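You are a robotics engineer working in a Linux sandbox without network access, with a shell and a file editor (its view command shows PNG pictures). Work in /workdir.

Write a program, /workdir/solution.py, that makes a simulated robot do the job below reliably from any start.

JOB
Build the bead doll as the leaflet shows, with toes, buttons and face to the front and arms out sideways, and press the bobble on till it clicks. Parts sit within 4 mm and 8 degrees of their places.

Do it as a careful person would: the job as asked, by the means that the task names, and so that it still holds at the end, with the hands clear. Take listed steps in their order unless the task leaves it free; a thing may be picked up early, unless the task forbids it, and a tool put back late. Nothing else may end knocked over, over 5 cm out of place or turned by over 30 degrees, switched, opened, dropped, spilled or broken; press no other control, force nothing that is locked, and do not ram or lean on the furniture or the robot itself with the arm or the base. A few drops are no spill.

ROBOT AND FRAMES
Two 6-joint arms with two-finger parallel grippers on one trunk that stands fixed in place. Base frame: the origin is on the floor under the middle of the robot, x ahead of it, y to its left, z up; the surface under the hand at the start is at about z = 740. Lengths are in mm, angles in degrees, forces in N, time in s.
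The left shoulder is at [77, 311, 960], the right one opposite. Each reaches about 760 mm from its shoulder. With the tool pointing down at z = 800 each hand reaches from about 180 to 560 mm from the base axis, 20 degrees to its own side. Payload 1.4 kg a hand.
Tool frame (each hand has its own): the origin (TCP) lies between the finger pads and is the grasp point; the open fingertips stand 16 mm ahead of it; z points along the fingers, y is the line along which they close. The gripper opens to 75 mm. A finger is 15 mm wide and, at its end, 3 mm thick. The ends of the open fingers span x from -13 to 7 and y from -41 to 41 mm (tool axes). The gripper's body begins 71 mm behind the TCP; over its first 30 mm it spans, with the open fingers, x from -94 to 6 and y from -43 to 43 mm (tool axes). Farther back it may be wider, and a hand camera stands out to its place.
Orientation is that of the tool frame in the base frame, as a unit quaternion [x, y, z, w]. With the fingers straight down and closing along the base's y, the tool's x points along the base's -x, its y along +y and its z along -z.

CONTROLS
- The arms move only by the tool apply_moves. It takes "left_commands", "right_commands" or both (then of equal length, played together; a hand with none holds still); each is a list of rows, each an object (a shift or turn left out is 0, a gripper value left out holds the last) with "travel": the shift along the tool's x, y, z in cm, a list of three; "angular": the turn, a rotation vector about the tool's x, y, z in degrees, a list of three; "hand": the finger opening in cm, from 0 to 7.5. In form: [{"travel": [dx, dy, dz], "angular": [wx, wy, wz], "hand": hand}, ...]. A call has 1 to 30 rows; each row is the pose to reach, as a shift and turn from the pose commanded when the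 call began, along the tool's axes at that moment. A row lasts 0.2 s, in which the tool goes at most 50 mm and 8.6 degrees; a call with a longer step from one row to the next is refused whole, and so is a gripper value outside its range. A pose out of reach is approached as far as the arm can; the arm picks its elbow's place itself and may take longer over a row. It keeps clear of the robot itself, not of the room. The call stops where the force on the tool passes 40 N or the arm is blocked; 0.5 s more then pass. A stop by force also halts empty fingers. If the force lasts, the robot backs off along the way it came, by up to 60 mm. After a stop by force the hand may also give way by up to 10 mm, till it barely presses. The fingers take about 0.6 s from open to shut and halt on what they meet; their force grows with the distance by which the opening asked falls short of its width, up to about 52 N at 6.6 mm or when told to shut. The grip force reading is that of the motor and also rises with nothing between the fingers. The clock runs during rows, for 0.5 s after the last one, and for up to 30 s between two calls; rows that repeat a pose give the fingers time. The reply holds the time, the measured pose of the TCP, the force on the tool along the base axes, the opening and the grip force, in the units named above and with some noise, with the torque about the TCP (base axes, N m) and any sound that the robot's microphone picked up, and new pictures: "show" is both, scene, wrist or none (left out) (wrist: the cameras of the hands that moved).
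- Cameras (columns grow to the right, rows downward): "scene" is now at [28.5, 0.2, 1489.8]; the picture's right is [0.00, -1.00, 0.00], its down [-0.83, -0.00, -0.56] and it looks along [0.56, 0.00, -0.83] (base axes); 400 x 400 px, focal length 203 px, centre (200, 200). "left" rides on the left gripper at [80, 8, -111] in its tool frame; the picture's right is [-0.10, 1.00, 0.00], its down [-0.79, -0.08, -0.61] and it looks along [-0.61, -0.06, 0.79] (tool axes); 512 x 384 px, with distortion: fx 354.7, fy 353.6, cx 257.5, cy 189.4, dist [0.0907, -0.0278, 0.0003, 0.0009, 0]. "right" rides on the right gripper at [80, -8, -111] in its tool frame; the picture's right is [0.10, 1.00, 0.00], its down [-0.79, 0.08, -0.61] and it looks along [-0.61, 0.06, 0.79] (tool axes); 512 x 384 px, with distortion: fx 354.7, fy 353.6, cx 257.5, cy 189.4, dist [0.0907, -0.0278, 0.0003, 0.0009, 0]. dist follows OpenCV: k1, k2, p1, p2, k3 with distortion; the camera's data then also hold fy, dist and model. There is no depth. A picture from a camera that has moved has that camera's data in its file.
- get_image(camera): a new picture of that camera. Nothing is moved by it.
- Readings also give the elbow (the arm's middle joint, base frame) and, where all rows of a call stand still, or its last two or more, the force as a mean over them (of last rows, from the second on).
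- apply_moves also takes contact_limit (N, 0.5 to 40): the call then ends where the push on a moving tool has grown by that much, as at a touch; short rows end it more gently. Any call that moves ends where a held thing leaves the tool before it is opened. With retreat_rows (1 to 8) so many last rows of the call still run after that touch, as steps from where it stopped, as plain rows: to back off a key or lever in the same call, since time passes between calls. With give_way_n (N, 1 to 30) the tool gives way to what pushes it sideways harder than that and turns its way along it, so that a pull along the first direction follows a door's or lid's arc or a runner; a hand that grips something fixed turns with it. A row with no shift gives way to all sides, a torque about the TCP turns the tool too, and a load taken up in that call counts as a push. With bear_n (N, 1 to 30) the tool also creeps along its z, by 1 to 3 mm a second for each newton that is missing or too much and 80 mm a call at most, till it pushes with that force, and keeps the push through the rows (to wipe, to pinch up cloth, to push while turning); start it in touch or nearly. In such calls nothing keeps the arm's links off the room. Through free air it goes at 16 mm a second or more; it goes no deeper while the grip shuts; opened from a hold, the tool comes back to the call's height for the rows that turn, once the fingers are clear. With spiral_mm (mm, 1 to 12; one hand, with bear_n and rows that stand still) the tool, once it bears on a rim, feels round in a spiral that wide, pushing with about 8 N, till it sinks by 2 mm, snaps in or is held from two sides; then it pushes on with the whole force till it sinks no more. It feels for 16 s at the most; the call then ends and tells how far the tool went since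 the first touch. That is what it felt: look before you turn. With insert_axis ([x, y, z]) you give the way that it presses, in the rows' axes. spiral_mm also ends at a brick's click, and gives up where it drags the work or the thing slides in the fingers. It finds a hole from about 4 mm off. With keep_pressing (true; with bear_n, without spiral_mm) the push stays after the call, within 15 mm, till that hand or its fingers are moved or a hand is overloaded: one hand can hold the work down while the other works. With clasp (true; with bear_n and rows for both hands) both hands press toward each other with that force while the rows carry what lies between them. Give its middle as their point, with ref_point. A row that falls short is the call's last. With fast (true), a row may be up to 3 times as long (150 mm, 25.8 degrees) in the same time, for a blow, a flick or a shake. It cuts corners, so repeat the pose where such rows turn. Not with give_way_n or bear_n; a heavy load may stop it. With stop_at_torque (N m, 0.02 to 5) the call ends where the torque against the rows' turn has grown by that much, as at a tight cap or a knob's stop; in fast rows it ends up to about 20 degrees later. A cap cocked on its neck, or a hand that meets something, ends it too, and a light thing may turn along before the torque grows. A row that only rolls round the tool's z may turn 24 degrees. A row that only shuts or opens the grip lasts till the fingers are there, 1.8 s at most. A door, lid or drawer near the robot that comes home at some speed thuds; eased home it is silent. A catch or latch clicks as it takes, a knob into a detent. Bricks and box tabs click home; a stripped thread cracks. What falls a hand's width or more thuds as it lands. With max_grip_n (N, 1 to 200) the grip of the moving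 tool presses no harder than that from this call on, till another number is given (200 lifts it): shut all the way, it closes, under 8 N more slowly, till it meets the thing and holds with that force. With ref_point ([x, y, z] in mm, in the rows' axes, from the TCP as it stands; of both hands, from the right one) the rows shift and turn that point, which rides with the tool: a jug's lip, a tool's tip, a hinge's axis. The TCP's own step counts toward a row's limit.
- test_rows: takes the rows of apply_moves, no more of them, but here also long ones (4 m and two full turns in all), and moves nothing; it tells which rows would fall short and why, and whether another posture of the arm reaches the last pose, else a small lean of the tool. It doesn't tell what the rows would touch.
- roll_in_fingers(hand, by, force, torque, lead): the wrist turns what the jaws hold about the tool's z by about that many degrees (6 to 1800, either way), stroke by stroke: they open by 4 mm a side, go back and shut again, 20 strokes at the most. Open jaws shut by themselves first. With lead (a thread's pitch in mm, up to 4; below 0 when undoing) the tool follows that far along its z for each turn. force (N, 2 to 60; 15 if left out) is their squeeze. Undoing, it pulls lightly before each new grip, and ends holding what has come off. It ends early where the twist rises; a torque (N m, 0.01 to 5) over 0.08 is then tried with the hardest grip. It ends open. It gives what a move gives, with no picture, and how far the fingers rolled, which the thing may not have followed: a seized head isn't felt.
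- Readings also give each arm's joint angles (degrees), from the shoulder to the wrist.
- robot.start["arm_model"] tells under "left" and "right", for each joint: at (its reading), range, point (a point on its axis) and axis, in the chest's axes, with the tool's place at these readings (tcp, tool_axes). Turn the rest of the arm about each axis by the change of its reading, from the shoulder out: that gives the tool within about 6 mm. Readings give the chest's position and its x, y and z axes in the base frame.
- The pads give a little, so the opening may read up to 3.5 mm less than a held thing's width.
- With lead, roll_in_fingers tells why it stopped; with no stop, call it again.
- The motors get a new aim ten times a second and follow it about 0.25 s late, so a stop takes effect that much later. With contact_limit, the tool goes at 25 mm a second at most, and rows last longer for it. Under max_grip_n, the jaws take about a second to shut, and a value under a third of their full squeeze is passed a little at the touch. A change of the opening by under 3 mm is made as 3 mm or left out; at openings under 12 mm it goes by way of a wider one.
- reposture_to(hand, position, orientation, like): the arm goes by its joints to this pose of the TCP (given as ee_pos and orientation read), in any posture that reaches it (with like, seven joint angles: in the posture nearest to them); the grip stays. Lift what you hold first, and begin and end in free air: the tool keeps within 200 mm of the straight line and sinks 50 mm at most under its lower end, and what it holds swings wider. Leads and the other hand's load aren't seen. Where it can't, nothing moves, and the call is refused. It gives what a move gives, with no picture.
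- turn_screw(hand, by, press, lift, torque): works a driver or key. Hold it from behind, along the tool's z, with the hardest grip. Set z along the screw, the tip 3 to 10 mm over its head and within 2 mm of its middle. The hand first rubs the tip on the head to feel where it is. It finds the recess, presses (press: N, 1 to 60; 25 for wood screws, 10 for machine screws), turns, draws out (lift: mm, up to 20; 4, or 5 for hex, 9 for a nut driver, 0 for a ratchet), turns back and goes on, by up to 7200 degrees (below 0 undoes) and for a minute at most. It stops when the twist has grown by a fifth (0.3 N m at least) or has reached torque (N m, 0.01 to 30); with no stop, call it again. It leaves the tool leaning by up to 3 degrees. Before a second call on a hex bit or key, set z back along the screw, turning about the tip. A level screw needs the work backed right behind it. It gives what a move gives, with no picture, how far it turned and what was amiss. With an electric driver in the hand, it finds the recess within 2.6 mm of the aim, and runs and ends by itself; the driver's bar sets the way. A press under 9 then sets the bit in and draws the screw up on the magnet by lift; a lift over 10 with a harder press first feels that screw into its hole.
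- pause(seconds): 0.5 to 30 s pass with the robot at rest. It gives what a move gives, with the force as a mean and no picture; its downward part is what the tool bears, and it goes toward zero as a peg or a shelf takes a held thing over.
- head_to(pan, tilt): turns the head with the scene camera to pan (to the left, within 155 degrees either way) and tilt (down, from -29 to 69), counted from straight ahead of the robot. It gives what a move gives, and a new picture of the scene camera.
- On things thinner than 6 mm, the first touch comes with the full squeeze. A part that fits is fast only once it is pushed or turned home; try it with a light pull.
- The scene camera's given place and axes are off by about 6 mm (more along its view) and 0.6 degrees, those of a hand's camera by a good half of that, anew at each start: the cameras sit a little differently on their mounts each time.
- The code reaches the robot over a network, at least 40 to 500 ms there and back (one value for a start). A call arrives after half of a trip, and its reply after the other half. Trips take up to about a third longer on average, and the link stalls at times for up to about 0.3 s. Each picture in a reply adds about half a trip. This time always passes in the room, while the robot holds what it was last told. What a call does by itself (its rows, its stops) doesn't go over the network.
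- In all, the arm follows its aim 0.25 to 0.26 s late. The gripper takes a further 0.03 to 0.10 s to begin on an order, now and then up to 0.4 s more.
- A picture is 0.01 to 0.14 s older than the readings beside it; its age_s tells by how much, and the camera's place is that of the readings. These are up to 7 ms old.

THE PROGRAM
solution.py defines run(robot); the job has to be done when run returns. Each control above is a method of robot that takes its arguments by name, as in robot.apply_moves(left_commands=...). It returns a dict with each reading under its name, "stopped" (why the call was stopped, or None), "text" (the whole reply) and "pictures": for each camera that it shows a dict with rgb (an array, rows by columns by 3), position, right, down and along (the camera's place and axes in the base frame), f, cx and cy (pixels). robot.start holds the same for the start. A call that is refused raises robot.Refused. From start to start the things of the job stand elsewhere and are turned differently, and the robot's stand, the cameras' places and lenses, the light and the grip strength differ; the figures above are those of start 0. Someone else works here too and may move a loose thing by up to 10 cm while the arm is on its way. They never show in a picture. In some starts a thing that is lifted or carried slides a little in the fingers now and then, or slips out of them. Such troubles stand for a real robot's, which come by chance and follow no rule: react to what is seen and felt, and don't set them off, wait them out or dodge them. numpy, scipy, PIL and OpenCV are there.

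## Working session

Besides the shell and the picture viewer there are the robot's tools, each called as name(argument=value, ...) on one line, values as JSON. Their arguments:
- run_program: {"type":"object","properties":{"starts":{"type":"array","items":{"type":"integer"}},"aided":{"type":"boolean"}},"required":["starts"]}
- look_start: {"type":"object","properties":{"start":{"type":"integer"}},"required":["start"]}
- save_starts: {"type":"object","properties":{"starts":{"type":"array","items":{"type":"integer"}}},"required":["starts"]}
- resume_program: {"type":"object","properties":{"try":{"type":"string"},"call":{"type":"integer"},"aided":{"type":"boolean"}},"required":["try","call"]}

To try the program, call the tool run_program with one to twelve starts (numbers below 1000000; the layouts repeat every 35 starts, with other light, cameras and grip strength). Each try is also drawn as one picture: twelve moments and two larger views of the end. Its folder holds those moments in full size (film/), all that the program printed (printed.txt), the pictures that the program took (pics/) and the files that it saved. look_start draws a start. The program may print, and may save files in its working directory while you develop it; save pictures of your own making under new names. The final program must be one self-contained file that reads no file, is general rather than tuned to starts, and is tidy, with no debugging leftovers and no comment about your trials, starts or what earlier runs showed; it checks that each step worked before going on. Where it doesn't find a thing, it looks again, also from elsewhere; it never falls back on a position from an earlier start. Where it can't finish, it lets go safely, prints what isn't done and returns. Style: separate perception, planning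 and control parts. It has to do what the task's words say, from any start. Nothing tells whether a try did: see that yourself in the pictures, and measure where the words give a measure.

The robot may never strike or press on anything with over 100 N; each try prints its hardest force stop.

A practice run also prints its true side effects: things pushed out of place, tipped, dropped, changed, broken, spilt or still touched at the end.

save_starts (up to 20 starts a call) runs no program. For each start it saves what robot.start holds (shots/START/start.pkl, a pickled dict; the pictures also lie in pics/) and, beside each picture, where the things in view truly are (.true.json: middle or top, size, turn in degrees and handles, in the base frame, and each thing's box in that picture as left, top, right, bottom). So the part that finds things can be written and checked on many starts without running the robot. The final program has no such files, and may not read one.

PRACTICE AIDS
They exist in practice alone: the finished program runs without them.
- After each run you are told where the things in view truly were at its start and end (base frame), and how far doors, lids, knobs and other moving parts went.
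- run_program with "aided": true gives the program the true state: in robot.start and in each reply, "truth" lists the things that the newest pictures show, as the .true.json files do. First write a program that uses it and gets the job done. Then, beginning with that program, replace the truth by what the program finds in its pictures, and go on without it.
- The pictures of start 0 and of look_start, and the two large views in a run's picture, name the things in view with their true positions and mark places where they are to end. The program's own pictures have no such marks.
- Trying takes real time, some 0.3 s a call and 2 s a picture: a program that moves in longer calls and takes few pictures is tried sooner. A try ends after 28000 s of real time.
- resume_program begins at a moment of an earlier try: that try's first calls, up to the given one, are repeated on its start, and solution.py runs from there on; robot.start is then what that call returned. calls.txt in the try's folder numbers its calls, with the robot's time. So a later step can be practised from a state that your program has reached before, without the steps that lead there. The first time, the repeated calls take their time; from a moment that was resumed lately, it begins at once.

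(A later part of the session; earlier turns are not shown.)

View /workdir/w/b.png

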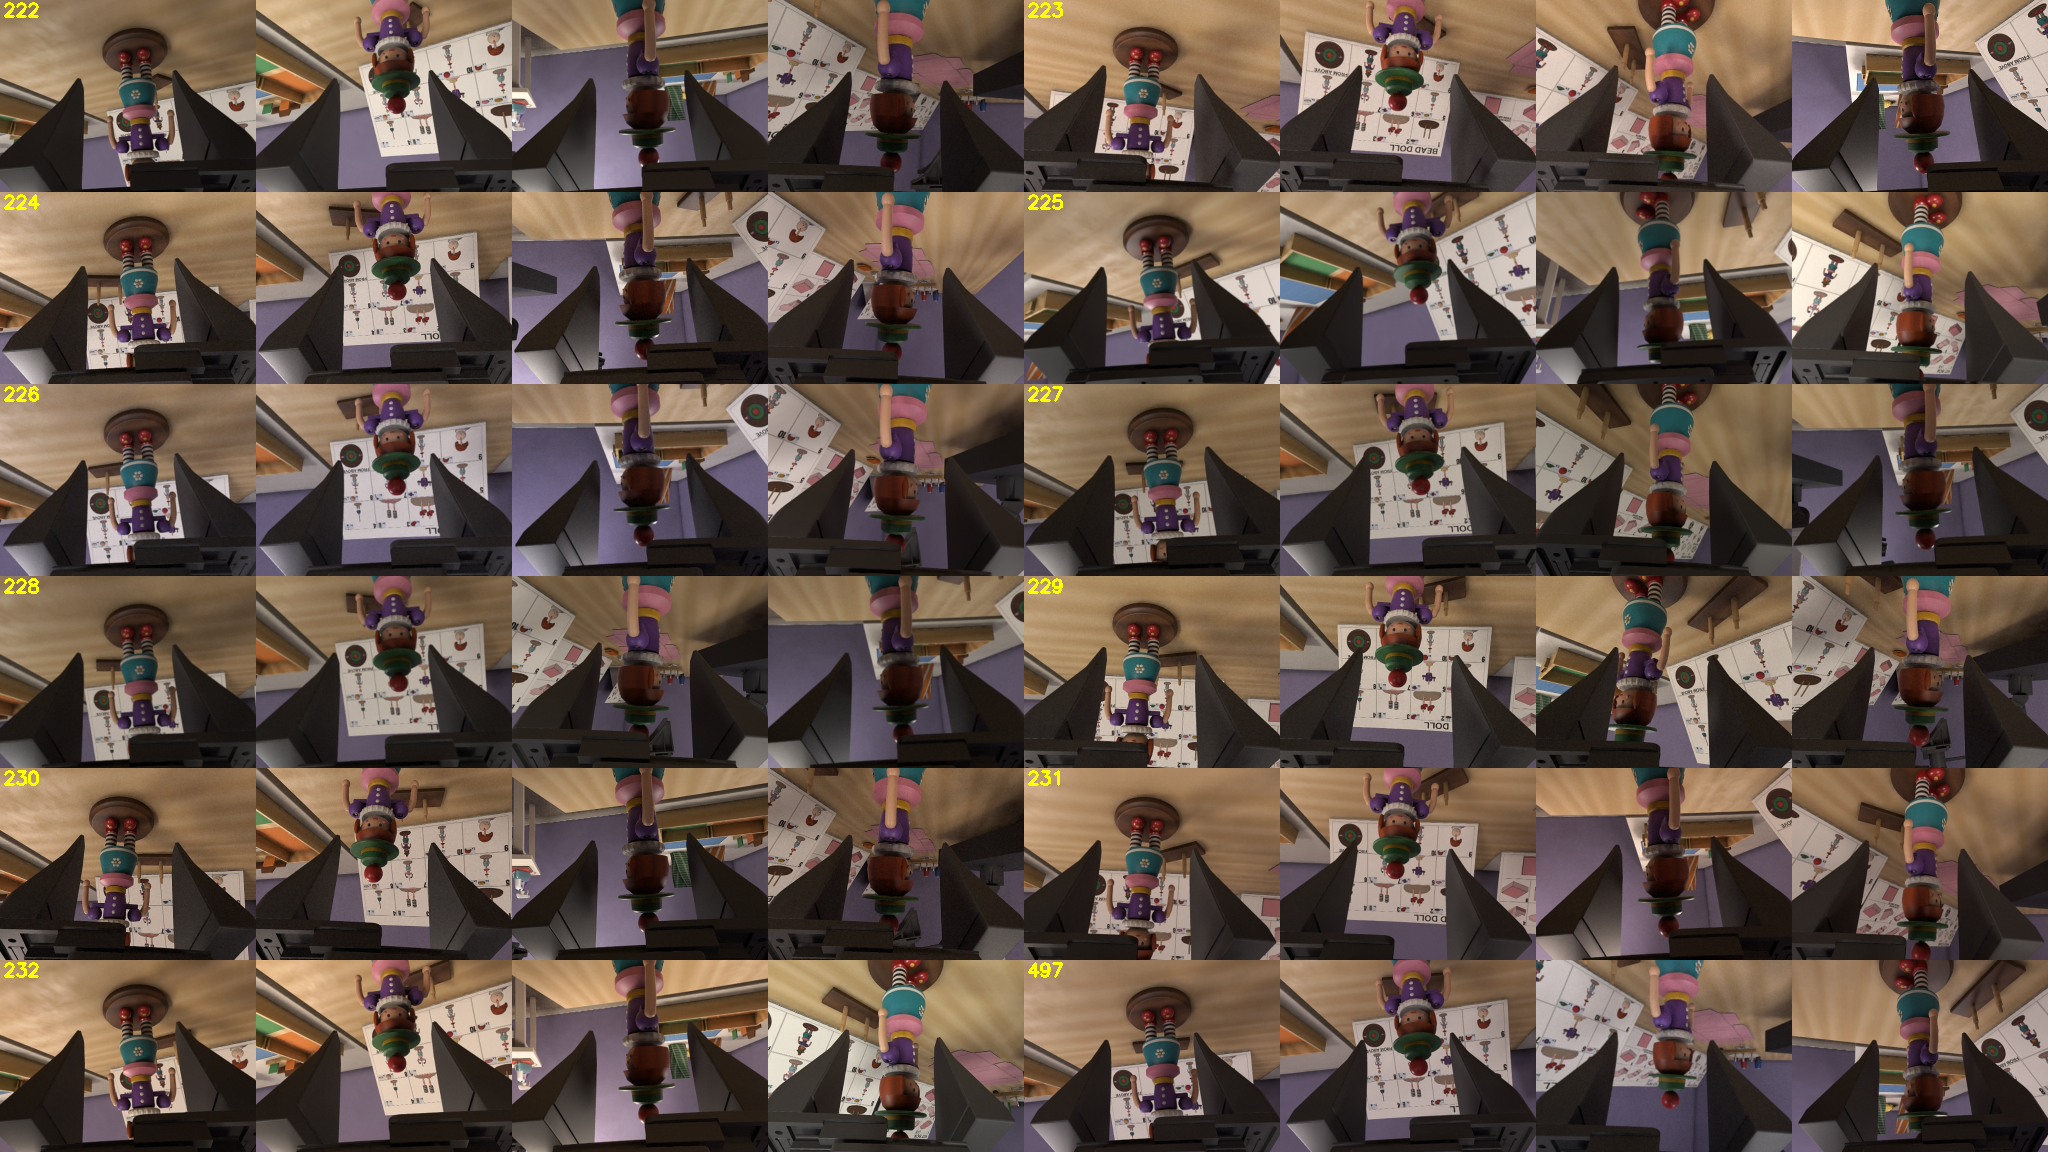

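View /workdir/runs/042_start225/film.png

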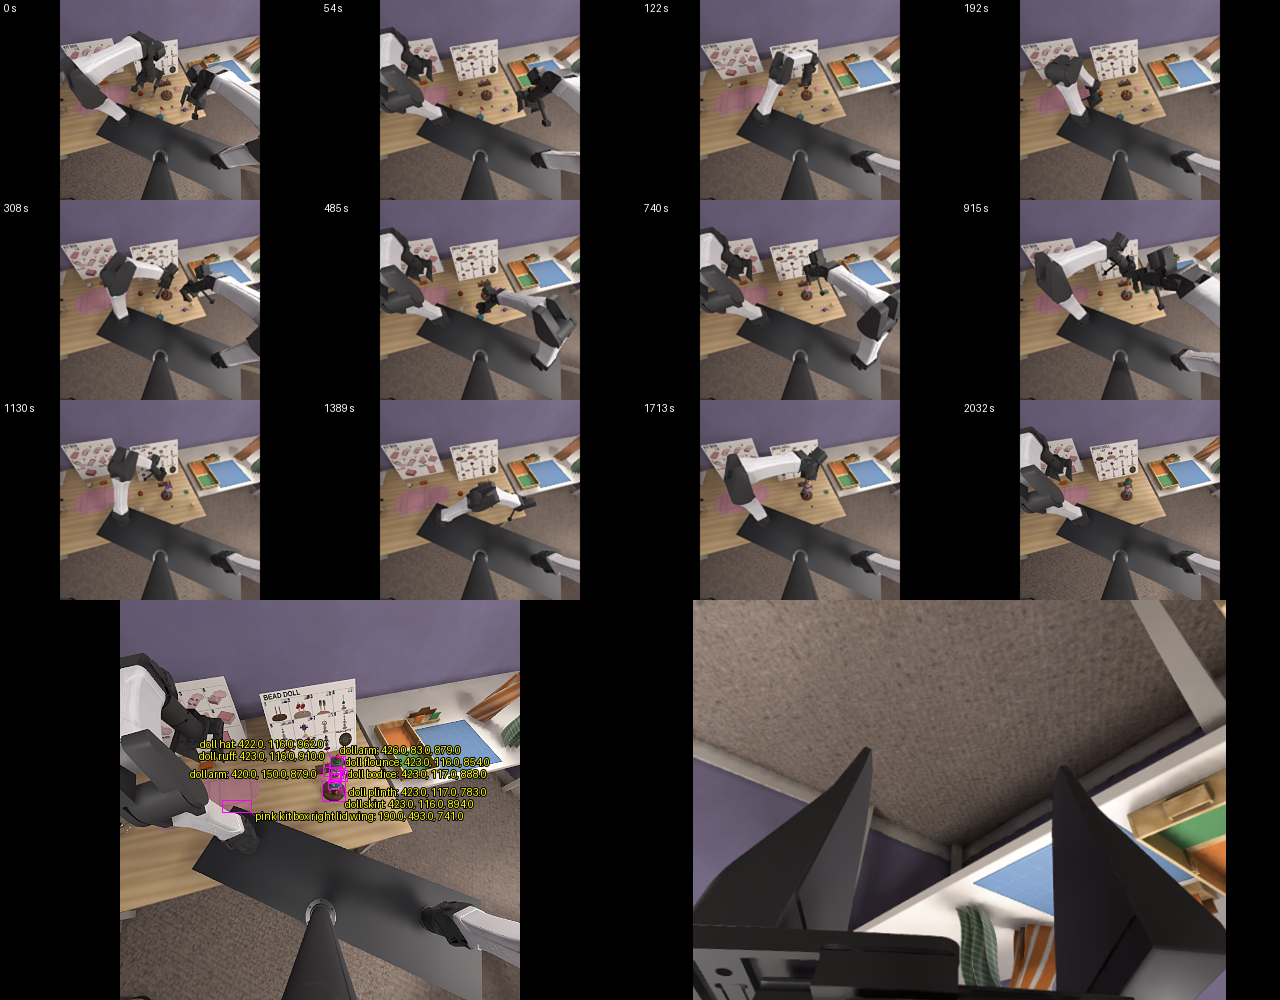

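```bash
cd /workdir; head -5 runs/042_start224/calls.txt | cut -c1-400; for d in runs/042_start* ; do echo $d $(grep -ciE 'thud|crack' $d/calls.txt) $(grep -ciE 'left the tool|leaves|slip' $d/calls.txt) $(grep -ciE 'click|snap' $d/calls.txt); done; cut -d' ' -f1-12 runs/042_start224/calls.txt | sed 's/[0-9.]\+/N/g' | sort | uniq -c | sort -rn | head -20
```

```text
1 0.9 s reposture_to
2 1.9 s reposture_to
3 3.9 s apply_moves
4 7.5 s apply_moves
5 11.7 s apply_moves
runs/042_start222 0 0 0
runs/042_start223 0 0 0
runs/042_start224 0 0 0
runs/042_start225 0 0 0
runs/042_start226 0 0 0
runs/042_start227 0 0 0
runs/042_start228 0 0 0
runs/042_start229 0 0 0
runs/042_start230 0 0 0
runs/042_start231 0 0 0
runs/042_start232 0 0 0
runs/042_start497 0 0 0
   1241 N N s apply_moves
      2 N N s reposture_to
```

run_program(starts=[233,234,235,236,237,238,239,240,241,242,243,244])

```text
start 233: the program ran to its end; ended at 3035 s after 1538 calls; force stops 0; side effects: none; picture: runs/043_start233/film.png
truly, at the start (base frame, mm): doll plinth middle [430.0, -6.0, 783.0], turned 165.0 degrees; doll shoe middle [503.0, 79.0, 747.0], turned -175.0 degrees; striped doll stocking middle [290.0, -190.0, 758.0], turned 171.0 degrees; striped doll stocking middle [401.0, 144.0, 758.0], turned 2.0 degrees; doll skirt middle [374.0, 288.0, 827.0], turned -86.0 degrees; doll flounce middle [549.0, -112.0, 747.0], turned -99.0 degrees; doll sash middle [372.0, 92.0, 744.0], turned 42.0 degrees; doll bodice middle [303.0, -100.0, 758.0], turned -84.0 degrees; doll ruff middle [634.0, 232.0, 744.0], turned 118.0 degrees; doll head middle [316.0, 58.0, 756.0], turned 93.0 degrees; doll wig middle [553.0, 171.0, 757.0], turned 30.0 degrees; doll hat middle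 [471.0, -176.0, 748.0], turned -99.0 degrees; hat bobble middle [371.0, -144.0, 749.0], turned 15.0 degrees
truly, at the end (base frame, mm): doll plinth middle [430.0, -6.0, 783.0], turned 165.0 degrees; doll skirt middle [430.0, -7.0, 894.0], turned 165.0 degrees; doll flounce middle [431.0, -7.0, 854.0], turned -102.0 degrees; doll sash middle [431.0, -7.0, 866.0], turned 57.0 degrees; doll bodice middle [431.0, -7.0, 888.0], turned -15.0 degrees; doll arm middle [398.0, 2.0, 879.0], turned 167.0 degrees; doll ruff middle [431.0, -7.0, 910.0], turned 77.0 degrees; doll head middle [430.0, -7.0, 931.0], turned -18.0 degrees; doll wig middle [430.0, -6.0, 937.0], turned -17.0 degrees; doll hat middle [430.0, -7.0, 962.0], turned -54.0 degrees; hat bobble middle [430.0, -7.0, 981.0], turned -24.0 degrees
truly, parts that move: pink kit box right lid wing turns from 90 (shut) to 0 (open) degrees: 0 at the start, 0 to 0 on the way, 0 at the end; pink kit box right back ear turns from 90 (shut) to 0 (open) degrees: 0 at the start, 0 to 0 on the way, 0 at the end; pink kit box lid flap turns from 90 (shut) to 0 (open) degrees: 0 at the start, 0 to 0 on the way, 0 at the end; pink kit box lid turns from 90 (shut) to 0 (open) degrees: 0 at the start, 0 to 0 on the way, 0 at the end; pink kit box left lid wing turns from 90 (shut) to 0 (open) degrees: 0 at the start, 0 to 0 on the way, 0 at the end
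The doll is built and the bobble has clicked.

start 234: the program ran to its end; ended at 2112 s after 939 calls; force stops 0; side effects: none; picture: runs/043_start234/film.png
truly, at the start (base frame, mm): doll plinth middle [462.0, 74.0, 783.0], turned -49.0 degrees; striped doll stocking middle [313.0, 37.0, 758.0], turned 0.0 degrees; doll shoe middle [334.0, -16.0, 747.0], turned -102.0 degrees; striped doll stocking middle [388.0, -121.0, 758.0], turned -176.0 degrees; doll skirt middle [416.0, 236.0, 827.0], turned -2.0 degrees; doll flounce middle [329.0, 124.0, 747.0], turned 6.0 degrees; doll sash middle [221.0, 48.0, 744.0], turned -153.0 degrees; doll bodice middle [403.0, -181.0, 758.0], turned -61.0 degrees; doll arm middle [593.0, 91.0, 780.0], turned -72.0 degrees; doll arm middle [572.0, 154.0, 780.0], turned 108.0 degrees; doll ruff middle [320.0, 303.0, 744.0], turned 58.0 degrees; doll head middle [194.0, 130.0, 756.0], turned -90.0 degrees; doll wig middle [429.0, 347.0, 757.0], turned 37.0 degrees; doll hat middle [572.0, -127.0, 748.0], turned 110.0 degrees; hat bobble middle [498.0, -194.0, 749.0], turned 48.0 degrees; arm rest middle [583.0, 122.0, 773.0], turned -72.0 degrees
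truly, at the end (base frame, mm): doll plinth middle [456.0, 71.0, 783.0], turned -56.0 degrees; doll skirt middle [456.0, 71.0, 894.0], turned -56.0 degrees; doll flounce middle [456.0, 71.0, 854.0], turned 11.0 degrees; doll sash middle [456.0, 71.0, 866.0], turned 101.0 degrees; doll bodice middle [456.0, 71.0, 888.0], turned -56.0 degrees; doll arm middle [438.0, 99.0, 879.0], turned 124.0 degrees; doll ruff middle [457.0, 71.0, 910.0], turned -56.0 degrees; doll head middle [456.0, 71.0, 931.0], turned -51.0 degrees; doll wig middle [457.0, 71.0, 937.0], turned -56.0 degrees; doll hat middle [456.0, 70.0, 962.0], turned 155.0 degrees; hat bobble middle [456.0, 71.0, 981.0], turned 94.0 degrees; pink kit box right lid wing middle [240.0, 443.0, 741.0], turned to 0.0 degrees (shut 90.0, open 0.0); pink kit box right back ear middle [173.0, 517.0, 741.0], turned to 0.0 degrees (shut 90.0, open 0.0); pink kit box lid middle [311.0, 498.0, 741.0], turned to 0.0 degrees (shut 90.0, open 0.0); pink kit box back wall middle [255.0, 575.0, 741.0], turned to -0.0 degrees (shut 90.0, open 0.0); pink kit box lid flap middle [364.0, 425.0, 741.0], turned to 0.0 degrees (shut 90.0, open 0.0)
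truly, parts that move: pink kit box right lid wing turns from 90 (shut) to 0 (open) degrees: 0 at the start, 0 to 0 on the way, 0 at the end; pink kit box lid flap turns from 90 (shut) to 0 (open) degrees: 0 at the start, 0 to 0 on the way, 0 at the end; pink kit box lid turns from 90 (shut) to 0 (open) degrees: 0 at the start, 0 to 0 on the way, 0 at the end; pink kit box back wall turns from 90 (shut) to 0 (open) degrees: -0 at the start, -0 to -0 on the way, -0 at the end; pink kit box right back ear turns from 90 (shut) to 0 (open) degrees: 0 at the start, 0 to 0 on the way, 0 at the end; pink kit box left lid wing turns from 90 (shut) to 0 (open) degrees: 0 at the start, 0 to 0 on the way, 0 at the end; pink kit box right side turns from 90 (shut) to 0 (open) degrees: -0 at the start, -0 to -0 on the way, -0 at the end; pink kit box right front ear turns from 90 (shut) to 0 (open) degrees: -0 at the start, -0 to -0 on the way, -0 at the end
The doll is built and the bobble has clicked.

start 235: the program ran to its end; ended at 2667 s after 1317 calls; force stops 0; side effects: none; picture: runs/043_start235/film.png
truly, at the start (base frame, mm): doll plinth middle [536.0, 96.0, 783.0], turned -60.0 degrees; doll shoe middle [716.0, 272.0, 747.0], turned 34.0 degrees; striped doll stocking middle [367.0, 80.0, 758.0], turned 128.0 degrees; doll shoe middle [420.0, -67.0, 747.0], turned -38.0 degrees; striped doll stocking middle [612.0, 320.0, 758.0], turned -88.0 degrees; doll skirt middle [635.0, 194.0, 827.0], turned -117.0 degrees; doll flounce middle [461.0, 201.0, 747.0], turned 23.0 degrees; doll sash middle [426.0, 140.0, 744.0], turned 140.0 degrees; doll bodice middle [512.0, -149.0, 758.0], turned 144.0 degrees; doll arm middle [688.0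, 18.0, 780.0], turned -104.0 degrees; doll ruff middle [454.0, 309.0, 744.0], turned -67.0 degrees; doll head middle [452.0, -1.0, 756.0], turned -97.0 degrees; doll wig middle [562.0, 245.0, 757.0], turned 34.0 degrees; doll hat middle [567.0, -65.0, 748.0], turned 68.0 degrees; hat bobble middle [325.0, -122.0, 749.0], turned -119.0 degrees
truly, at the end (base frame, mm): doll plinth middle [536.0, 96.0, 783.0], turned -60.0 degrees; doll skirt middle [536.0, 96.0, 894.0], turned -62.0 degrees; doll flounce middle [536.0, 97.0, 854.0], turned 29.0 degrees; doll sash middle [536.0, 97.0, 866.0], turned -161.0 degrees; doll bodice middle [536.0, 97.0, 888.0], turned -64.0 degrees; doll arm middle [521.0, 127.0, 879.0], turned 117.0 degrees; doll ruff middle [536.0, 96.0, 910.0], turned -142.0 degrees; doll head middle [536.0, 96.0, 931.0], turned -61.0 degrees; doll wig middle [536.0, 97.0, 937.0], turned -61.0 degrees; doll hat middle [535.0, 97.0, 962.0], turned 51.0 degrees; hat bobble middle [536.0, 96.0, 981.0], turned -80.0 degrees
truly, parts that move: pink kit box right lid wing turns from 90 (shut) to 0 (open) degrees: 0 at the start, 0 to 0 on the way, 0 at the end; pink kit box lid flap turns from 90 (shut) to 0 (open) degrees: 0 at the start, 0 to 0 on the way, 0 at the end; pink kit box lid turns from 90 (shut) to 0 (open) degrees: 0 at the start, 0 to 0 on the way, 0 at the end; pink kit box left lid wing turns from 90 (shut) to 0 (open) degrees: 0 at the start, 0 to 0 on the way, 0 at the end; pink kit box right back ear turns from 90 (shut) to 0 (open) degrees: 0 at the start, 0 to 0 on the way, 0 at the end; pink kit box back wall turns from 90 (shut) to 0 (open) degrees: -0 at the start, -0 to -0 on the way, -0 at the end
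The doll is built and the bobble has clicked.

start 236: the program ran to its end; ended at 2321 s after 1189 calls; force stops 0; side effects: none; picture: runs/043_start236/film.png
truly, at the start (base frame, mm): doll plinth middle [463.0, 76.0, 783.0], turned -54.0 degrees; doll shoe middle [299.0, 31.0, 747.0], turned -72.0 degrees; striped doll stocking middle [371.0, -29.0, 758.0], turned -107.0 degrees; doll shoe middle [266.0, -29.0, 747.0], turned 122.0 degrees; striped doll stocking middle [330.0, -33.0, 758.0], turned 172.0 degrees; doll skirt middle [444.0, 227.0, 827.0], turned -44.0 degrees; doll flounce middle [567.0, 9.0, 747.0], turned -54.0 degrees; doll sash middle [338.0, 129.0, 744.0], turned 104.0 degrees; doll bodice middle [511.0, -183.0, 758.0], turned 29.0 degrees; doll arm middle [588.0, 125.0, 780.0], turned -54.0 degrees; doll arm middle [548.0, 180.0, 780.0], turned 126.0 degrees; doll ruff middle [377.0, 316.0, 744.0], turned -58.0 degrees; doll head middle [428.0, -165.0, 756.0], turned 92.0 degrees; doll wig middle [453.0, -50.0, 757.0], turned 176.0 degrees; doll hat middle [650.0, -21.0, 748.0], turned -43.0 degrees; hat bobble middle [336.0, -97.0, 749.0], turned 105.0 degrees
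truly, at the end (base frame, mm): doll plinth middle [463.0, 76.0, 783.0], turned -54.0 degrees; doll skirt middle [463.0, 75.0, 894.0], turned -54.0 degrees; doll flounce middle [464.0, 75.0, 854.0], turned -66.0 degrees; doll sash middle [464.0, 76.0, 866.0], turned 70.0 degrees; doll bodice middle [463.0, 76.0, 888.0], turned -53.0 degrees; doll arm middle [443.0, 103.0, 879.0], turned 125.0 degrees; doll ruff middle [464.0, 75.0, 910.0], turned -147.0 degrees; doll head middle [463.0, 75.0, 931.0], turned -52.0 degrees; doll wig middle [463.0, 75.0, 937.0], turned -54.0 degrees; doll hat middle [463.0, 75.0, 962.0], turned -8.0 degrees; hat bobble middle [463.0, 75.0, 981.0], turned 131.0 degrees; pink kit box right lid wing middle [239.0, 443.0, 741.0], turned to 0.0 degrees (shut 90.0, open 0.0); pink kit box right back ear middle [173.0, 517.0, 741.0], turned to 0.0 degrees (shut 90.0, open 0.0); pink kit box lid middle [310.0, 498.0, 741.0], turned to 0.0 degrees (shut 90.0, open 0.0); pink kit box back wall middle [254.0, 575.0, 741.0], turned to -0.0 degrees (shut 90.0, open 0.0); pink kit box lid flap middle [363.0, 425.0, 741.0], turned to 0.0 degrees (shut 90.0, open 0.0)
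truly, parts that move: pink kit box right lid wing turns from 90 (shut) to 0 (open) degrees: 0 at the start, 0 to 0 on the way, 0 at the end; pink kit box lid flap turns from 90 (shut) to 0 (open) degrees: 0 at the start, 0 to 0 on the way, 0 at the end; pink kit box lid turns from 90 (shut) to 0 (open) degrees: 0 at the start, 0 to 0 on the way, 0 at the end; pink kit box right back ear turns from 90 (shut) to 0 (open) degrees: 0 at the start, 0 to 0 on the way, 0 at the end; pink kit box back wall turns from 90 (shut) to 0 (open) degrees: -0 at the start, -0 to -0 on the way, -0 at the end
The doll is built and the bobble has clicked.

start 237: the program ran to its end; ended at 1960 s after 1064 calls; force stops 0; side effects: none; picture: runs/043_start237/film.png
truly, at the start (base frame, mm): doll plinth middle [463.0, 76.0, 783.0], turned -54.0 degrees; doll shoe middle [464.0, 244.0, 747.0], turned -175.0 degrees; striped doll stocking middle [426.0, -182.0, 758.0], turned -99.0 degrees; doll shoe middle [343.0, 71.0, 747.0], turned -113.0 degrees; striped doll stocking middle [291.0, 168.0, 758.0], turned 39.0 degrees; doll skirt middle [413.0, 339.0, 827.0], turned 60.0 degrees; doll flounce middle [504.0, -114.0, 747.0], turned -78.0 degrees; doll sash middle [322.0, 247.0, 744.0], turned 77.0 degrees; doll bodice middle [255.0, 57.0, 758.0], turned 153.0 degrees; doll arm middle [602.0, 81.0, 780.0], turned -60.0 degrees; doll arm middle [568.0, 139.0, 780.0], turned 120.0 degrees; doll ruff middle [346.0, 179.0, 744.0], turned -172.0 degrees; doll head middle [393.0, -51.0, 756.0], turned -80.0 degrees; doll wig middle [251.0, 240.0, 757.0], turned 140.0 degrees; doll hat middle [633.0, -15.0, 748.0], turned -70.0 degrees; hat bobble middle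 [447.0, -48.0, 749.0], turned 64.0 degrees
truly, at the end (base frame, mm): doll plinth middle [463.0, 76.0, 783.0], turned -54.0 degrees; doll shoe middle [446.0, 82.0, 763.0], turned -54.0 degrees; striped doll stocking middle [454.0, 88.0, 789.0], turned -91.0 degrees; doll shoe middle [464.0, 58.0, 763.0], turned -52.0 degrees; striped doll stocking middle [472.0, 63.0, 789.0], turned 16.0 degrees; doll skirt middle [463.0, 75.0, 894.0], turned -55.0 degrees; doll flounce middle [464.0, 75.0, 854.0], turned -59.0 degrees; doll sash middle [463.0, 75.0, 866.0], turned 57.0 degrees; doll bodice middle [464.0, 75.0, 888.0], turned -54.0 degrees; doll arm middle [483.0, 47.0, 879.0], turned -55.0 degrees; doll arm middle [444.0, 102.0, 879.0], turned 127.0 degrees; doll ruff middle [464.0, 75.0, 910.0], turned 116.0 degrees; doll head middle [463.0, 75.0, 931.0], turned -53.0 degrees; doll wig middle [464.0, 75.0, 937.0], turned -54.0 degrees; doll hat middle [463.0, 75.0, 962.0], turned -65.0 degrees; pink kit box right lid wing middle [240.0, 443.0, 741.0], turned to 0.0 degrees (shut 90.0, open 0.0)
truly, parts that move: pink kit box right lid wing turns from 90 (shut) to 0 (open) degrees: 0 at the start, 0 to 0 on the way, 0 at the end; pink kit box lid flap turns from 90 (shut) to 0 (open) degrees: 0 at the start, 0 to 0 on the way, 0 at the end; pink kit box lid turns from 90 (shut) to 0 (open) degrees: 0 at the start, 0 to 0 on the way, 0 at the end; pink kit box back wall turns from 90 (shut) to 0 (open) degrees: -0 at the start, -0 to -0 on the way, -0 at the end; pink kit box right back ear turns from 90 (shut) to 0 (open) degrees: 0 at the start, 0 to 0 on the way, 0 at the end; pink kit box right side turns from 90 (shut) to 0 (open) degrees: -0 at the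 start, -0 to -0 on the way, -0 at the end; pink kit box left lid wing turns from 90 (shut) to 0 (open) degrees: 0 at the start, 0 to 0 on the way, 0 at the end
The doll is built and the bobble has clicked.

start 238: the program ran to its end; ended at 2627 s after 1178 calls; force stops 0; side effects: none; picture: runs/043_start238/film.png
truly, at the start (base frame, mm): doll plinth middle [484.0, 85.0, 783.0], turned -39.0 degrees; striped doll stocking middle [535.0, -9.0, 758.0], turned -65.0 degrees; doll shoe middle [417.0, -39.0, 747.0], turned 91.0 degrees; striped doll stocking middle [274.0, -166.0, 758.0], turned -17.0 degrees; doll skirt middle [370.0, 160.0, 827.0], turned 129.0 degrees; doll flounce middle [378.0, -217.0, 747.0], turned -116.0 degrees; doll sash middle [444.0, 204.0, 744.0], turned -149.0 degrees; doll bodice middle [374.0, -107.0, 758.0], turned -107.0 degrees; doll arm middle [596.0, -88.0, 780.0], turned -135.0 degrees; doll arm middle [643.0, -41.0, 780.0], turned 45.0 degrees; doll ruff middle [310.0, -49.0, 744.0], turned 78.0 degrees; doll head middle [635.0, 84.0, 756.0], turned -142.0 degrees; doll wig middle [609.0, 171.0, 757.0], turned 80.0 degrees; doll hat middle [558.0, -193.0, 748.0], turned -114.0 degrees; hat bobble middle [483.0, -59.0, 749.0], turned 146.0 degrees; arm rest middle [620.0, -64.0, 773.0], turned -135.0 degrees
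truly, at the end (base frame, mm): doll plinth middle [484.0, 85.0, 783.0], turned -39.0 degrees; doll skirt middle [484.0, 85.0, 894.0], turned 141.0 degrees; doll flounce middle [484.0, 85.0, 854.0], turned -105.0 degrees; doll sash middle [484.0, 85.0, 866.0], turned 141.0 degrees; doll bodice middle [484.0, 85.0, 888.0], turned -39.0 degrees; doll arm middle [458.0, 107.0, 879.0], turned 139.0 degrees; doll ruff middle [485.0, 85.0, 910.0], turned 129.0 degrees; doll head middle [484.0, 85.0, 931.0], turned -39.0 degrees; doll wig middle [485.0, 85.0, 937.0], turned -39.0 degrees; doll hat middle [484.0, 85.0, 962.0], turned -63.0 degrees; hat bobble middle [484.0, 85.0, 981.0], turned 177.0 degrees
truly, parts that move: pink kit box right lid wing turns from 90 (shut) to 0 (open) degrees: 0 at the start, 0 to 0 on the way, 0 at the end; pink kit box right back ear turns from 90 (shut) to 0 (open) degrees: 0 at the start, 0 to 0 on the way, 0 at the end; pink kit box lid flap turns from 90 (shut) to 0 (open) degrees: 0 at the start, 0 to 0 on the way, 0 at the end; pink kit box lid turns from 90 (shut) to 0 (open) degrees: 0 at the start, 0 to 0 on the way, 0 at the end; pink kit box left lid wing turns from 90 (shut) to 0 (open) degrees: 0 at the start, 0 to 0 on the way, 0 at the end; pink kit box back wall turns from 90 (shut) to 0 (open) degrees: -0 at the start, -0 to -0 on the way, -0 at the end
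The doll is built and the bobble has clicked.

start 239: the program ran to its end; ended at 2146 s after 1078 calls; force stops 0; side effects: none; picture: runs/043_start239/film.png
truly, at the start (base frame, mm): doll plinth middle [482.0, -6.0, 783.0], turned -75.0 degrees; doll shoe middle [451.0, 261.0, 747.0], turned 106.0 degrees; striped doll stocking middle [375.0, 68.0, 758.0], turned -117.0 degrees; doll shoe middle [334.0, -105.0, 747.0], turned 116.0 degrees; striped doll stocking middle [264.0, 61.0, 758.0], turned 63.0 degrees; doll skirt middle [495.0, 159.0, 827.0], turned -50.0 degrees; doll flounce middle [569.0, -119.0, 747.0], turned -82.0 degrees; doll sash middle [424.0, -170.0, 744.0], turned -53.0 degrees; doll bodice middle [629.0, -201.0, 758.0], turned 4.0 degrees; doll arm middle [694.0, -6.0, 780.0], turned -25.0 degrees; doll arm middle [633.0, 22.0, 780.0], turned 155.0 degrees; doll ruff middle [208.0, 130.0, 744.0], turned 120.0 degrees; doll head middle [494.0, -135.0, 756.0], turned 24.0 degrees; doll wig middle [525.0, 268.0, 757.0], turned -31.0 degrees; doll hat middle [474.0, -278.0, 748.0], turned 11.0 degrees; hat bobble middle [546.0, -208.0, 749.0], turned 25.0 degrees
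truly, at the end (base frame, mm): doll plinth middle [482.0, -6.0, 783.0], turned -75.0 degrees; doll skirt middle [481.0, -6.0, 894.0], turned -75.0 degrees; doll flounce middle [482.0, -6.0, 854.0], turned -40.0 degrees; doll sash middle [481.0, -6.0, 866.0], turned -78.0 degrees; doll bodice middle [481.0, -6.0, 888.0], turned -77.0 degrees; doll arm middle [473.0, 26.0, 879.0], turned 104.0 degrees; doll ruff middle [482.0, -6.0, 910.0], turned 13.0 degrees; doll head middle [481.0, -6.0, 931.0], turned -76.0 degrees; doll wig middle [482.0, -6.0, 937.0], turned -76.0 degrees; doll hat middle [481.0, -6.0, 962.0], turned 45.0 degrees; hat bobble middle [481.0, -6.0, 981.0], turned 99.0 degrees; pink kit box right back ear middle [223.0, 467.0, 741.0], turned to 0.0 degrees (shut 90.0, open 0.0); pink kit box back wall middle [305.0, 525.0, 741.0], turned to -0.0 degrees (shut 90.0, open 0.0); pink kit box right lid wing middle [290.0, 393.0, 741.0], turned to 0.0 degrees (shut 90.0, open 0.0); pink kit box right side middle [165.0, 547.0, 741.0], turned to -0.0 degrees (shut 90.0, open 0.0); pink kit box lid middle [361.0, 448.0, 741.0], turned to 0.0 degrees (shut 90.0, open 0.0)
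truly, parts that move: pink kit box right lid wing turns from 90 (shut) to 0 (open) degrees: 0 at the start, 0 to 0 on the way, 0 at the end; pink kit box right back ear turns from 90 (shut) to 0 (open) degrees: 0 at the start, 0 to 0 on the way, 0 at the end; pink kit box lid flap turns from 90 (shut) to 0 (open) degrees: 0 at the start, 0 to 0 on the way, 0 at the end; pink kit box lid turns from 90 (shut) to 0 (open) degrees: 0 at the start, 0 to 0 on the way, 0 at the end; pink kit box back wall turns from 90 (shut) to 0 (open) degrees: -0 at the start, -0 to -0 on the way, -0 at the end; pink kit box right side turns from 90 (shut) to 0 (open) degrees: -0 at the start, -0 to -0 on the way, -0 at the end; pink kit box left lid wing turns from 90 (shut) to 0 (open) degrees: 0 at the start, 0 to 0 on the way, 0 at the end; pink kit box left back ear turns from 90 (shut) to 0 (open) degrees: 0 at the start, 0 to 0 on the way, 0 at the end
The doll is built and the bobble has clicked.

start 240: the program ran to its end; ended at 1907 s after 1041 calls; force stops 0; side effects: none; picture: runs/043_start240/film.png
truly, at the start (base frame, mm): doll plinth middle [477.0, 17.0, 783.0], turned -79.0 degrees; doll shoe middle [501.0, -118.0, 747.0], turned -6.0 degrees; striped doll stocking middle [446.0, -218.0, 758.0], turned 159.0 degrees; doll shoe middle [433.0, -86.0, 747.0], turned -133.0 degrees; striped doll stocking middle [390.0, -165.0, 758.0], turned 69.0 degrees; doll skirt middle [426.0, 169.0, 827.0], turned -143.0 degrees; doll flounce middle [285.0, -28.0, 747.0], turned 63.0 degrees; doll sash middle [367.0, 55.0, 744.0], turned -77.0 degrees; doll bodice middle [613.0, -206.0, 758.0], turned -61.0 degrees; doll arm middle [643.0, 19.0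, 780.0], turned -72.0 degrees; doll arm middle [622.0, 83.0, 780.0], turned 108.0 degrees; doll ruff middle [445.0, 298.0, 744.0], turned 45.0 degrees; doll head middle [517.0, 188.0, 756.0], turned -60.0 degrees; doll wig middle [528.0, 305.0, 757.0], turned -50.0 degrees; doll hat middle [609.0, -82.0, 748.0], turned -32.0 degrees; hat bobble middle [522.0, -173.0, 749.0], turned -114.0 degrees
truly, at the end (base frame, mm): doll plinth middle [477.0, 17.0, 783.0], turned -79.0 degrees; doll skirt middle [477.0, 17.0, 894.0], turned -79.0 degrees; doll flounce middle [477.0, 17.0, 854.0], turned 133.0 degrees; doll sash middle [477.0, 17.0, 866.0], turned -128.0 degrees; doll bodice middle [477.0, 17.0, 888.0], turned -78.0 degrees; doll arm middle [470.0, 50.0, 879.0], turned 101.0 degrees; doll ruff middle [477.0, 17.0, 910.0], turned -61.0 degrees; doll head middle [477.0, 18.0, 931.0], turned -80.0 degrees; doll wig middle [477.0, 17.0, 937.0], turned -80.0 degrees; doll hat middle [476.0, 17.0, 962.0], turned 18.0 degrees; hat bobble middle [477.0, 17.0, 981.0], turned -59.0 degrees; pink kit box right back ear middle [223.0, 467.0, 741.0], turned to 0.0 degrees (shut 90.0, open 0.0); pink kit box right lid wing middle [289.0, 393.0, 741.0], turned to 0.0 degrees (shut 90.0, open 0.0); pink kit box back wall middle [304.0, 525.0, 741.0], turned to -0.0 degrees (shut 90.0, open 0.0); pink kit box right side middle [164.0, 547.0, 741.0], turned to -0.0 degrees (shut 90.0, open 0.0); pink kit box lid middle [360.0, 448.0, 741.0], turned to 0.0 degrees (shut 90.0, open 0.0)
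truly, parts that move: pink kit box right lid wing turns from 90 (shut) to 0 (open) degrees: 0 at the start, 0 to 0 on the way, 0 at the end; pink kit box lid flap turns from 90 (shut) to 0 (open) degrees: 0 at the start, 0 to 0 on the way, 0 at the end; pink kit box right back ear turns from 90 (shut) to 0 (open) degrees: 0 at the start, 0 to 0 on the way, 0 at the end; pink kit box back wall turns from 90 (shut) to 0 (open) degrees: -0 at the start, -0 to -0 on the way, -0 at the end; pink kit box right side turns from 90 (shut) to 0 (open) degrees: -0 at the start, -0 to -0 on the way, -0 at the end; pink kit box lid turns from 90 (shut) to 0 (open) degrees: 0 at the start, 0 to 0 on the way, 0 at the end; pink kit box left back ear turns from 90 (shut) to 0 (open) degrees: 0 at the start, 0 to 0 on the way, 0 at the end; pink kit box left lid wing turns from 90 (shut) to 0 (open) degrees: 0 at the start, 0 to 0 on the way, 0 at the end
The doll is built and the bobble has clicked.

start 241: the program ran to its end; ended at 2183 s after 1125 calls; force stops 0; side effects: none; picture: runs/043_start241/film.png
truly, at the start (base frame, mm): doll plinth middle [459.0, 75.0, 783.0], turned -55.0 degrees; doll shoe middle [395.0, 340.0, 747.0], turned 83.0 degrees; striped doll stocking middle [249.0, 39.0, 758.0], turned -31.0 degrees; doll shoe middle [432.0, -76.0, 747.0], turned -49.0 degrees; striped doll stocking middle [268.0, -32.0, 758.0], turned -105.0 degrees; doll skirt middle [272.0, 132.0, 827.0], turned -157.0 degrees; doll flounce middle [567.0, 9.0, 747.0], turned -54.0 degrees; doll bodice middle [380.0, -182.0, 758.0], turned -177.0 degrees; doll arm middle [570.0, -22.0, 748.0], turned -51.0 degrees; doll arm middle [471.0, 210.0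, 780.0], turned 146.0 degrees; doll ruff middle [335.0, 336.0, 744.0], turned -174.0 degrees; doll head middle [327.0, -6.0, 756.0], turned -53.0 degrees; doll wig middle [320.0, 245.0, 757.0], turned 171.0 degrees; doll hat middle [577.0, -92.0, 748.0], turned -159.0 degrees; hat bobble middle [468.0, -134.0, 749.0], turned 150.0 degrees; arm rest middle [498.0, 191.0, 773.0], turned -34.0 degrees
truly, at the end (base frame, mm): doll plinth middle [459.0, 75.0, 783.0], turned -55.0 degrees; doll shoe middle [459.0, 57.0, 763.0], turned -55.0 degrees; striped doll stocking middle [450.0, 88.0, 789.0], turned 65.0 degrees; doll shoe middle [442.0, 82.0, 763.0], turned -53.0 degrees; striped doll stocking middle [467.0, 63.0, 789.0], turned -51.0 degrees; doll skirt middle [459.0, 75.0, 894.0], turned 123.0 degrees; doll flounce middle [458.0, 75.0, 854.0], turned 2.0 degrees; doll sash middle [458.0, 75.0, 866.0], turned 99.0 degrees; doll bodice middle [459.0, 75.0, 888.0], turned -53.0 degrees; doll arm middle [440.0, 102.0, 879.0], turned 120.0 degrees; doll arm middle [479.0, 48.0, 879.0], turned -54.0 degrees; doll ruff middle [459.0, 75.0, 910.0], turned 79.0 degrees; doll head middle [459.0, 75.0, 931.0], turned -55.0 degrees; doll wig middle [460.0, 75.0, 937.0], turned -56.0 degrees; doll hat middle [459.0, 75.0, 962.0], turned -116.0 degrees; hat bobble middle [459.0, 75.0, 981.0], turned -154.0 degrees
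truly, parts that move: pink kit box right lid wing turns from 90 (shut) to 0 (open) degrees: 0 at the start, 0 to 0 on the way, 0 at the end; pink kit box lid flap turns from 90 (shut) to 0 (open) degrees: 0 at the start, 0 to 0 on the way, 0 at the end; pink kit box lid turns from 90 (shut) to 0 (open) degrees: 0 at the start, 0 to 0 on the way, 0 at the end; pink kit box right back ear turns from 90 (shut) to 0 (open) degrees: 0 at the start, 0 to 0 on the way, 0 at the end; pink kit box back wall turns from 90 (shut) to 0 (open) degrees: -0 at the start, -0 to -0 on the way, -0 at the end; pink kit box left lid wing turns from 90 (shut) to 0 (open) degrees: 0 at the start, 0 to 0 on the way, 0 at the end; pink kit box right side turns from 90 (shut) to 0 (open) degrees: -0 at the start, -0 to -0 on the way, -0 at the end
The doll is built and the bobble has clicked.

start 242: the program ran to its end; ended at 2831 s after 1245 calls; force stops 0; side effects: none; picture: runs/043_start242/film.png
truly, at the start (base frame, mm): doll plinth middle [446.0, 164.0, 783.0], turned -53.0 degrees; doll shoe middle [389.0, 284.0, 747.0], turned 102.0 degrees; striped doll stocking middle [261.0, 36.0, 758.0], turned -129.0 degrees; doll shoe middle [331.0, 72.0, 747.0], turned 8.0 degrees; striped doll stocking middle [449.0, 302.0, 758.0], turned 40.0 degrees; doll skirt middle [182.0, 271.0, 827.0], turned 72.0 degrees; doll flounce middle [536.0, 21.0, 747.0], turned -30.0 degrees; doll sash middle [439.0, 373.0, 744.0], turned -95.0 degrees; doll bodice middle [374.0, -134.0, 758.0], turned -167.0 degrees; doll arm middle [601.0, 159.0, 780.0], turned -43.0 degrees; doll arm middle [552.0, 205.0, 780.0], turned 137.0 degrees; doll ruff middle [367.0, 370.0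, 744.0], turned -116.0 degrees; doll head middle [321.0, 140.0, 756.0], turned -43.0 degrees; doll wig middle [216.0, 179.0, 757.0], turned 63.0 degrees; doll hat middle [234.0, 102.0, 748.0], turned 179.0 degrees; hat bobble middle [518.0, -102.0, 749.0], turned 180.0 degrees
truly, at the end (base frame, mm): doll plinth middle [446.0, 164.0, 783.0], turned -53.0 degrees; doll skirt middle [445.0, 164.0, 894.0], turned -53.0 degrees; doll flounce middle [444.0, 164.0, 854.0], turned -54.0 degrees; doll bodice middle [445.0, 163.0, 888.0], turned -50.0 degrees; doll arm middle [424.0, 189.0, 879.0], turned 129.0 degrees; doll hat middle [445.0, 163.0, 962.0], turned 97.0 degrees; hat bobble middle [706.0, -12.0, 749.0], turned -154.0 degrees; pink kit box right lid wing middle [240.0, 493.0, 741.0], turned to 0.0 degrees (shut 90.0, open 0.0); pink kit box right back ear middle [173.0, 567.0, 741.0], turned to 0.0 degrees (shut 90.0, open 0.0); pink kit box lid middle [311.0, 548.0, 741.0], turned to 0.0 degrees (shut 90.0, open 0.0); pink kit box lid flap middle [364.0, 475.0, 741.0], turned to 0.0 degrees (shut 90.0, open 0.0); pink kit box back wall middle [255.0, 625.0, 741.0], turned to -0.0 degrees (shut 90.0, open 0.0); pink kit box left lid wing middle [385.0, 599.0, 741.0], turned to 0.0 degrees (shut 90.0, open 0.0); pink kit box middle [196.0, 706.0, 741.0], turned -144.0 degrees; pink kit box left back ear middle [335.0, 684.0, 741.0], turned to 0.0 degrees (shut 90.0, open 0.0); pink kit box left side middle [277.0, 765.0, 741.0], turned to -0.0 degrees (shut 90.0, open 0.0)
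truly, parts that move: pink kit box right lid wing turns from 90 (shut) to 0 (open) degrees: 0 at the start, 0 to 0 on the way, 0 at the end; pink kit box lid flap turns from 90 (shut) to 0 (open) degrees: 0 at the start, 0 to 0 on the way, 0 at the end; pink kit box lid turns from 90 (shut) to 0 (open) degrees: 0 at the start, 0 to 0 on the way, 0 at the end; pink kit box left lid wing turns from 90 (shut) to 0 (open) degrees: 0 at the start, 0 to 0 on the way, 0 at the end; pink kit box right back ear turns from 90 (shut) to 0 (open) degrees: 0 at the start, 0 to 0 on the way, 0 at the end; pink kit box back wall turns from 90 (shut) to 0 (open) degrees: -0 at the start, -0 to -0 on the way, -0 at the end; pink kit box right side turns from 90 (shut) to 0 (open) degrees: -0 at the start, -0 to -0 on the way, -0 at the end; pink kit box left back ear turns from 90 (shut) to 0 (open) degrees: 0 at the start, 0 to 0 on the way, 0 at the end
Giving up: no way was found to move the bobble.
Not done: bobble.

start 243: the program ran to its end; ended at 2347 s after 1055 calls; force stops 0; side effects: none; picture: runs/043_start243/film.png
truly, at the start (base frame, mm): doll plinth middle [363.0, 176.0, 783.0], turned -54.0 degrees; doll shoe middle [294.0, -82.0, 747.0], turned 9.0 degrees; striped doll stocking middle [258.0, 201.0, 758.0], turned 140.0 degrees; doll shoe middle [205.0, 66.0, 747.0], turned 43.0 degrees; doll skirt middle [176.0, 360.0, 827.0], turned 2.0 degrees; doll flounce middle [467.0, 109.0, 747.0], turned -54.0 degrees; doll sash middle [282.0, 441.0, 744.0], turned -102.0 degrees; doll bodice middle [419.0, 21.0, 758.0], turned -141.0 degrees; doll arm middle [470.0, 118.0, 762.0], turned -6.0 degrees; doll arm middle [451.0, 292.0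, 780.0], turned 111.0 degrees; doll ruff middle [198.0, 190.0, 744.0], turned -99.0 degrees; doll head middle [338.0, 28.0, 756.0], turned 56.0 degrees; doll wig middle [314.0, 336.0, 757.0], turned -92.0 degrees; doll hat middle [552.0, 83.0, 748.0], turned -55.0 degrees; hat bobble middle [278.0, 3.0, 749.0], turned 136.0 degrees; arm rest middle [463.0, 260.0, 773.0], turned -69.0 degrees
truly, at the end (base frame, mm): doll plinth middle [363.0, 176.0, 783.0], turned -54.0 degrees; doll shoe middle [347.0, 183.0, 763.0], turned -51.0 degrees; striped doll stocking middle [372.0, 163.0, 789.0], turned 159.0 degrees; doll shoe middle [364.0, 158.0, 763.0], turned -55.0 degrees; striped doll stocking middle [354.0, 188.0, 789.0], turned 91.0 degrees; doll skirt middle [363.0, 175.0, 894.0], turned -55.0 degrees; doll flounce middle [363.0, 175.0, 854.0], turned -54.0 degrees; doll sash middle [363.0, 176.0, 866.0], turned 93.0 degrees; doll bodice middle [363.0, 175.0, 888.0], turned -58.0 degrees; doll arm middle [382.0, 147.0, 879.0], turned -53.0 degrees; doll arm middle [345.0, 204.0, 879.0], turned 124.0 degrees; doll ruff middle [362.0, 175.0, 910.0], turned 32.0 degrees; doll head middle [363.0, 176.0, 931.0], turned -54.0 degrees; doll wig middle [364.0, 176.0, 937.0], turned -53.0 degrees; doll hat middle [363.0, 176.0, 962.0], turned -80.0 degrees; hat bobble middle [363.0, 175.0, 981.0], turned -157.0 degrees
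truly, parts that move: pink kit box lid flap turns from 90 (shut) to 0 (open) degrees: 0 at the start, 0 to 0 on the way, 0 at the end; pink kit box lid turns from 90 (shut) to 0 (open) degrees: 0 at the start, 0 to 0 on the way, 0 at the end; pink kit box right lid wing turns from 90 (shut) to 0 (open) degrees: 0 at the start, 0 to 0 on the way, 0 at the end; pink kit box left lid wing turns from 90 (shut) to 0 (open) degrees: 0 at the start, 0 to 0 on the way, 0 at the end; pink kit box right back ear turns from 90 (shut) to 0 (open) degrees: 0 at the start, 0 to 0 on the way, 0 at the end
The doll is built and the bobble has clicked.

start 244: the program ran to its end; ended at 3033 s after 1507 calls; force stops 0; side effects: none; picture: runs/043_start244/film.png
truly, at the start (base frame, mm): doll plinth middle [477.0, 71.0, 783.0], turned -90.0 degrees; doll shoe middle [450.0, 246.0, 747.0], turned -50.0 degrees; striped doll stocking middle [407.0, -11.0, 758.0], turned -176.0 degrees; doll shoe middle [308.0, -18.0, 747.0], turned -101.0 degrees; striped doll stocking middle [755.0, 280.0, 758.0], turned 36.0 degrees; doll skirt middle [366.0, 228.0, 827.0], turned 31.0 degrees; doll flounce middle [549.0, -41.0, 747.0], turned -99.0 degrees; doll sash middle [687.0, 313.0, 744.0], turned 158.0 degrees; doll bodice middle [438.0, -147.0, 758.0], turned -18.0 degrees; doll arm middle [648.0, 46.0, 780.0], turned -109.0 degrees; doll arm middle [671.0, 110.0, 780.0], turned 71.0 degrees; doll ruff middle [628.0, 188.0, 744.0], turned 34.0 degrees; doll head middle [344.0, 39.0, 756.0], turned 50.0 degrees; doll wig middle [558.0, 226.0, 757.0], turned -4.0 degrees; doll hat middle [311.0, -129.0, 748.0], turned -64.0 degrees; hat bobble middle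 [451.0, -74.0, 749.0], turned -27.0 degrees
truly, at the end (base frame, mm): doll plinth middle [477.0, 71.0, 783.0], turned -90.0 degrees; doll skirt middle [477.0, 71.0, 894.0], turned 90.0 degrees; doll flounce middle [478.0, 71.0, 854.0], turned -103.0 degrees; doll sash middle [477.0, 71.0, 866.0], turned 122.0 degrees; doll bodice middle [477.0, 71.0, 888.0], turned -89.0 degrees; doll arm middle [477.0, 37.0, 879.0], turned -94.0 degrees; doll arm middle [477.0, 104.0, 879.0], turned 91.0 degrees; doll ruff middle [477.0, 71.0, 910.0], turned 30.0 degrees; doll head middle [477.0, 70.0, 931.0], turned -89.0 degrees; doll wig middle [478.0, 71.0, 937.0], turned -89.0 degrees; doll hat middle [477.0, 70.0, 962.0], turned 5.0 degrees; hat bobble middle [477.0, 71.0, 981.0], turned -5.0 degrees
truly, parts that move: pink kit box right lid wing turns from 90 (shut) to 0 (open) degrees: 0 at the start, 0 to 0 on the way, 0 at the end; pink kit box lid flap turns from 90 (shut) to 0 (open) degrees: 0 at the start, 0 to 0 on the way, 0 at the end; pink kit box left lid wing turns from 90 (shut) to 0 (open) degrees: 0 at the start, 0 to 0 on the way, 0 at the end; pink kit box lid turns from 90 (shut) to 0 (open) degrees: 0 at the start, 0 to 0 on the way, 0 at the end
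The doll is built and the bobble has clicked.
```

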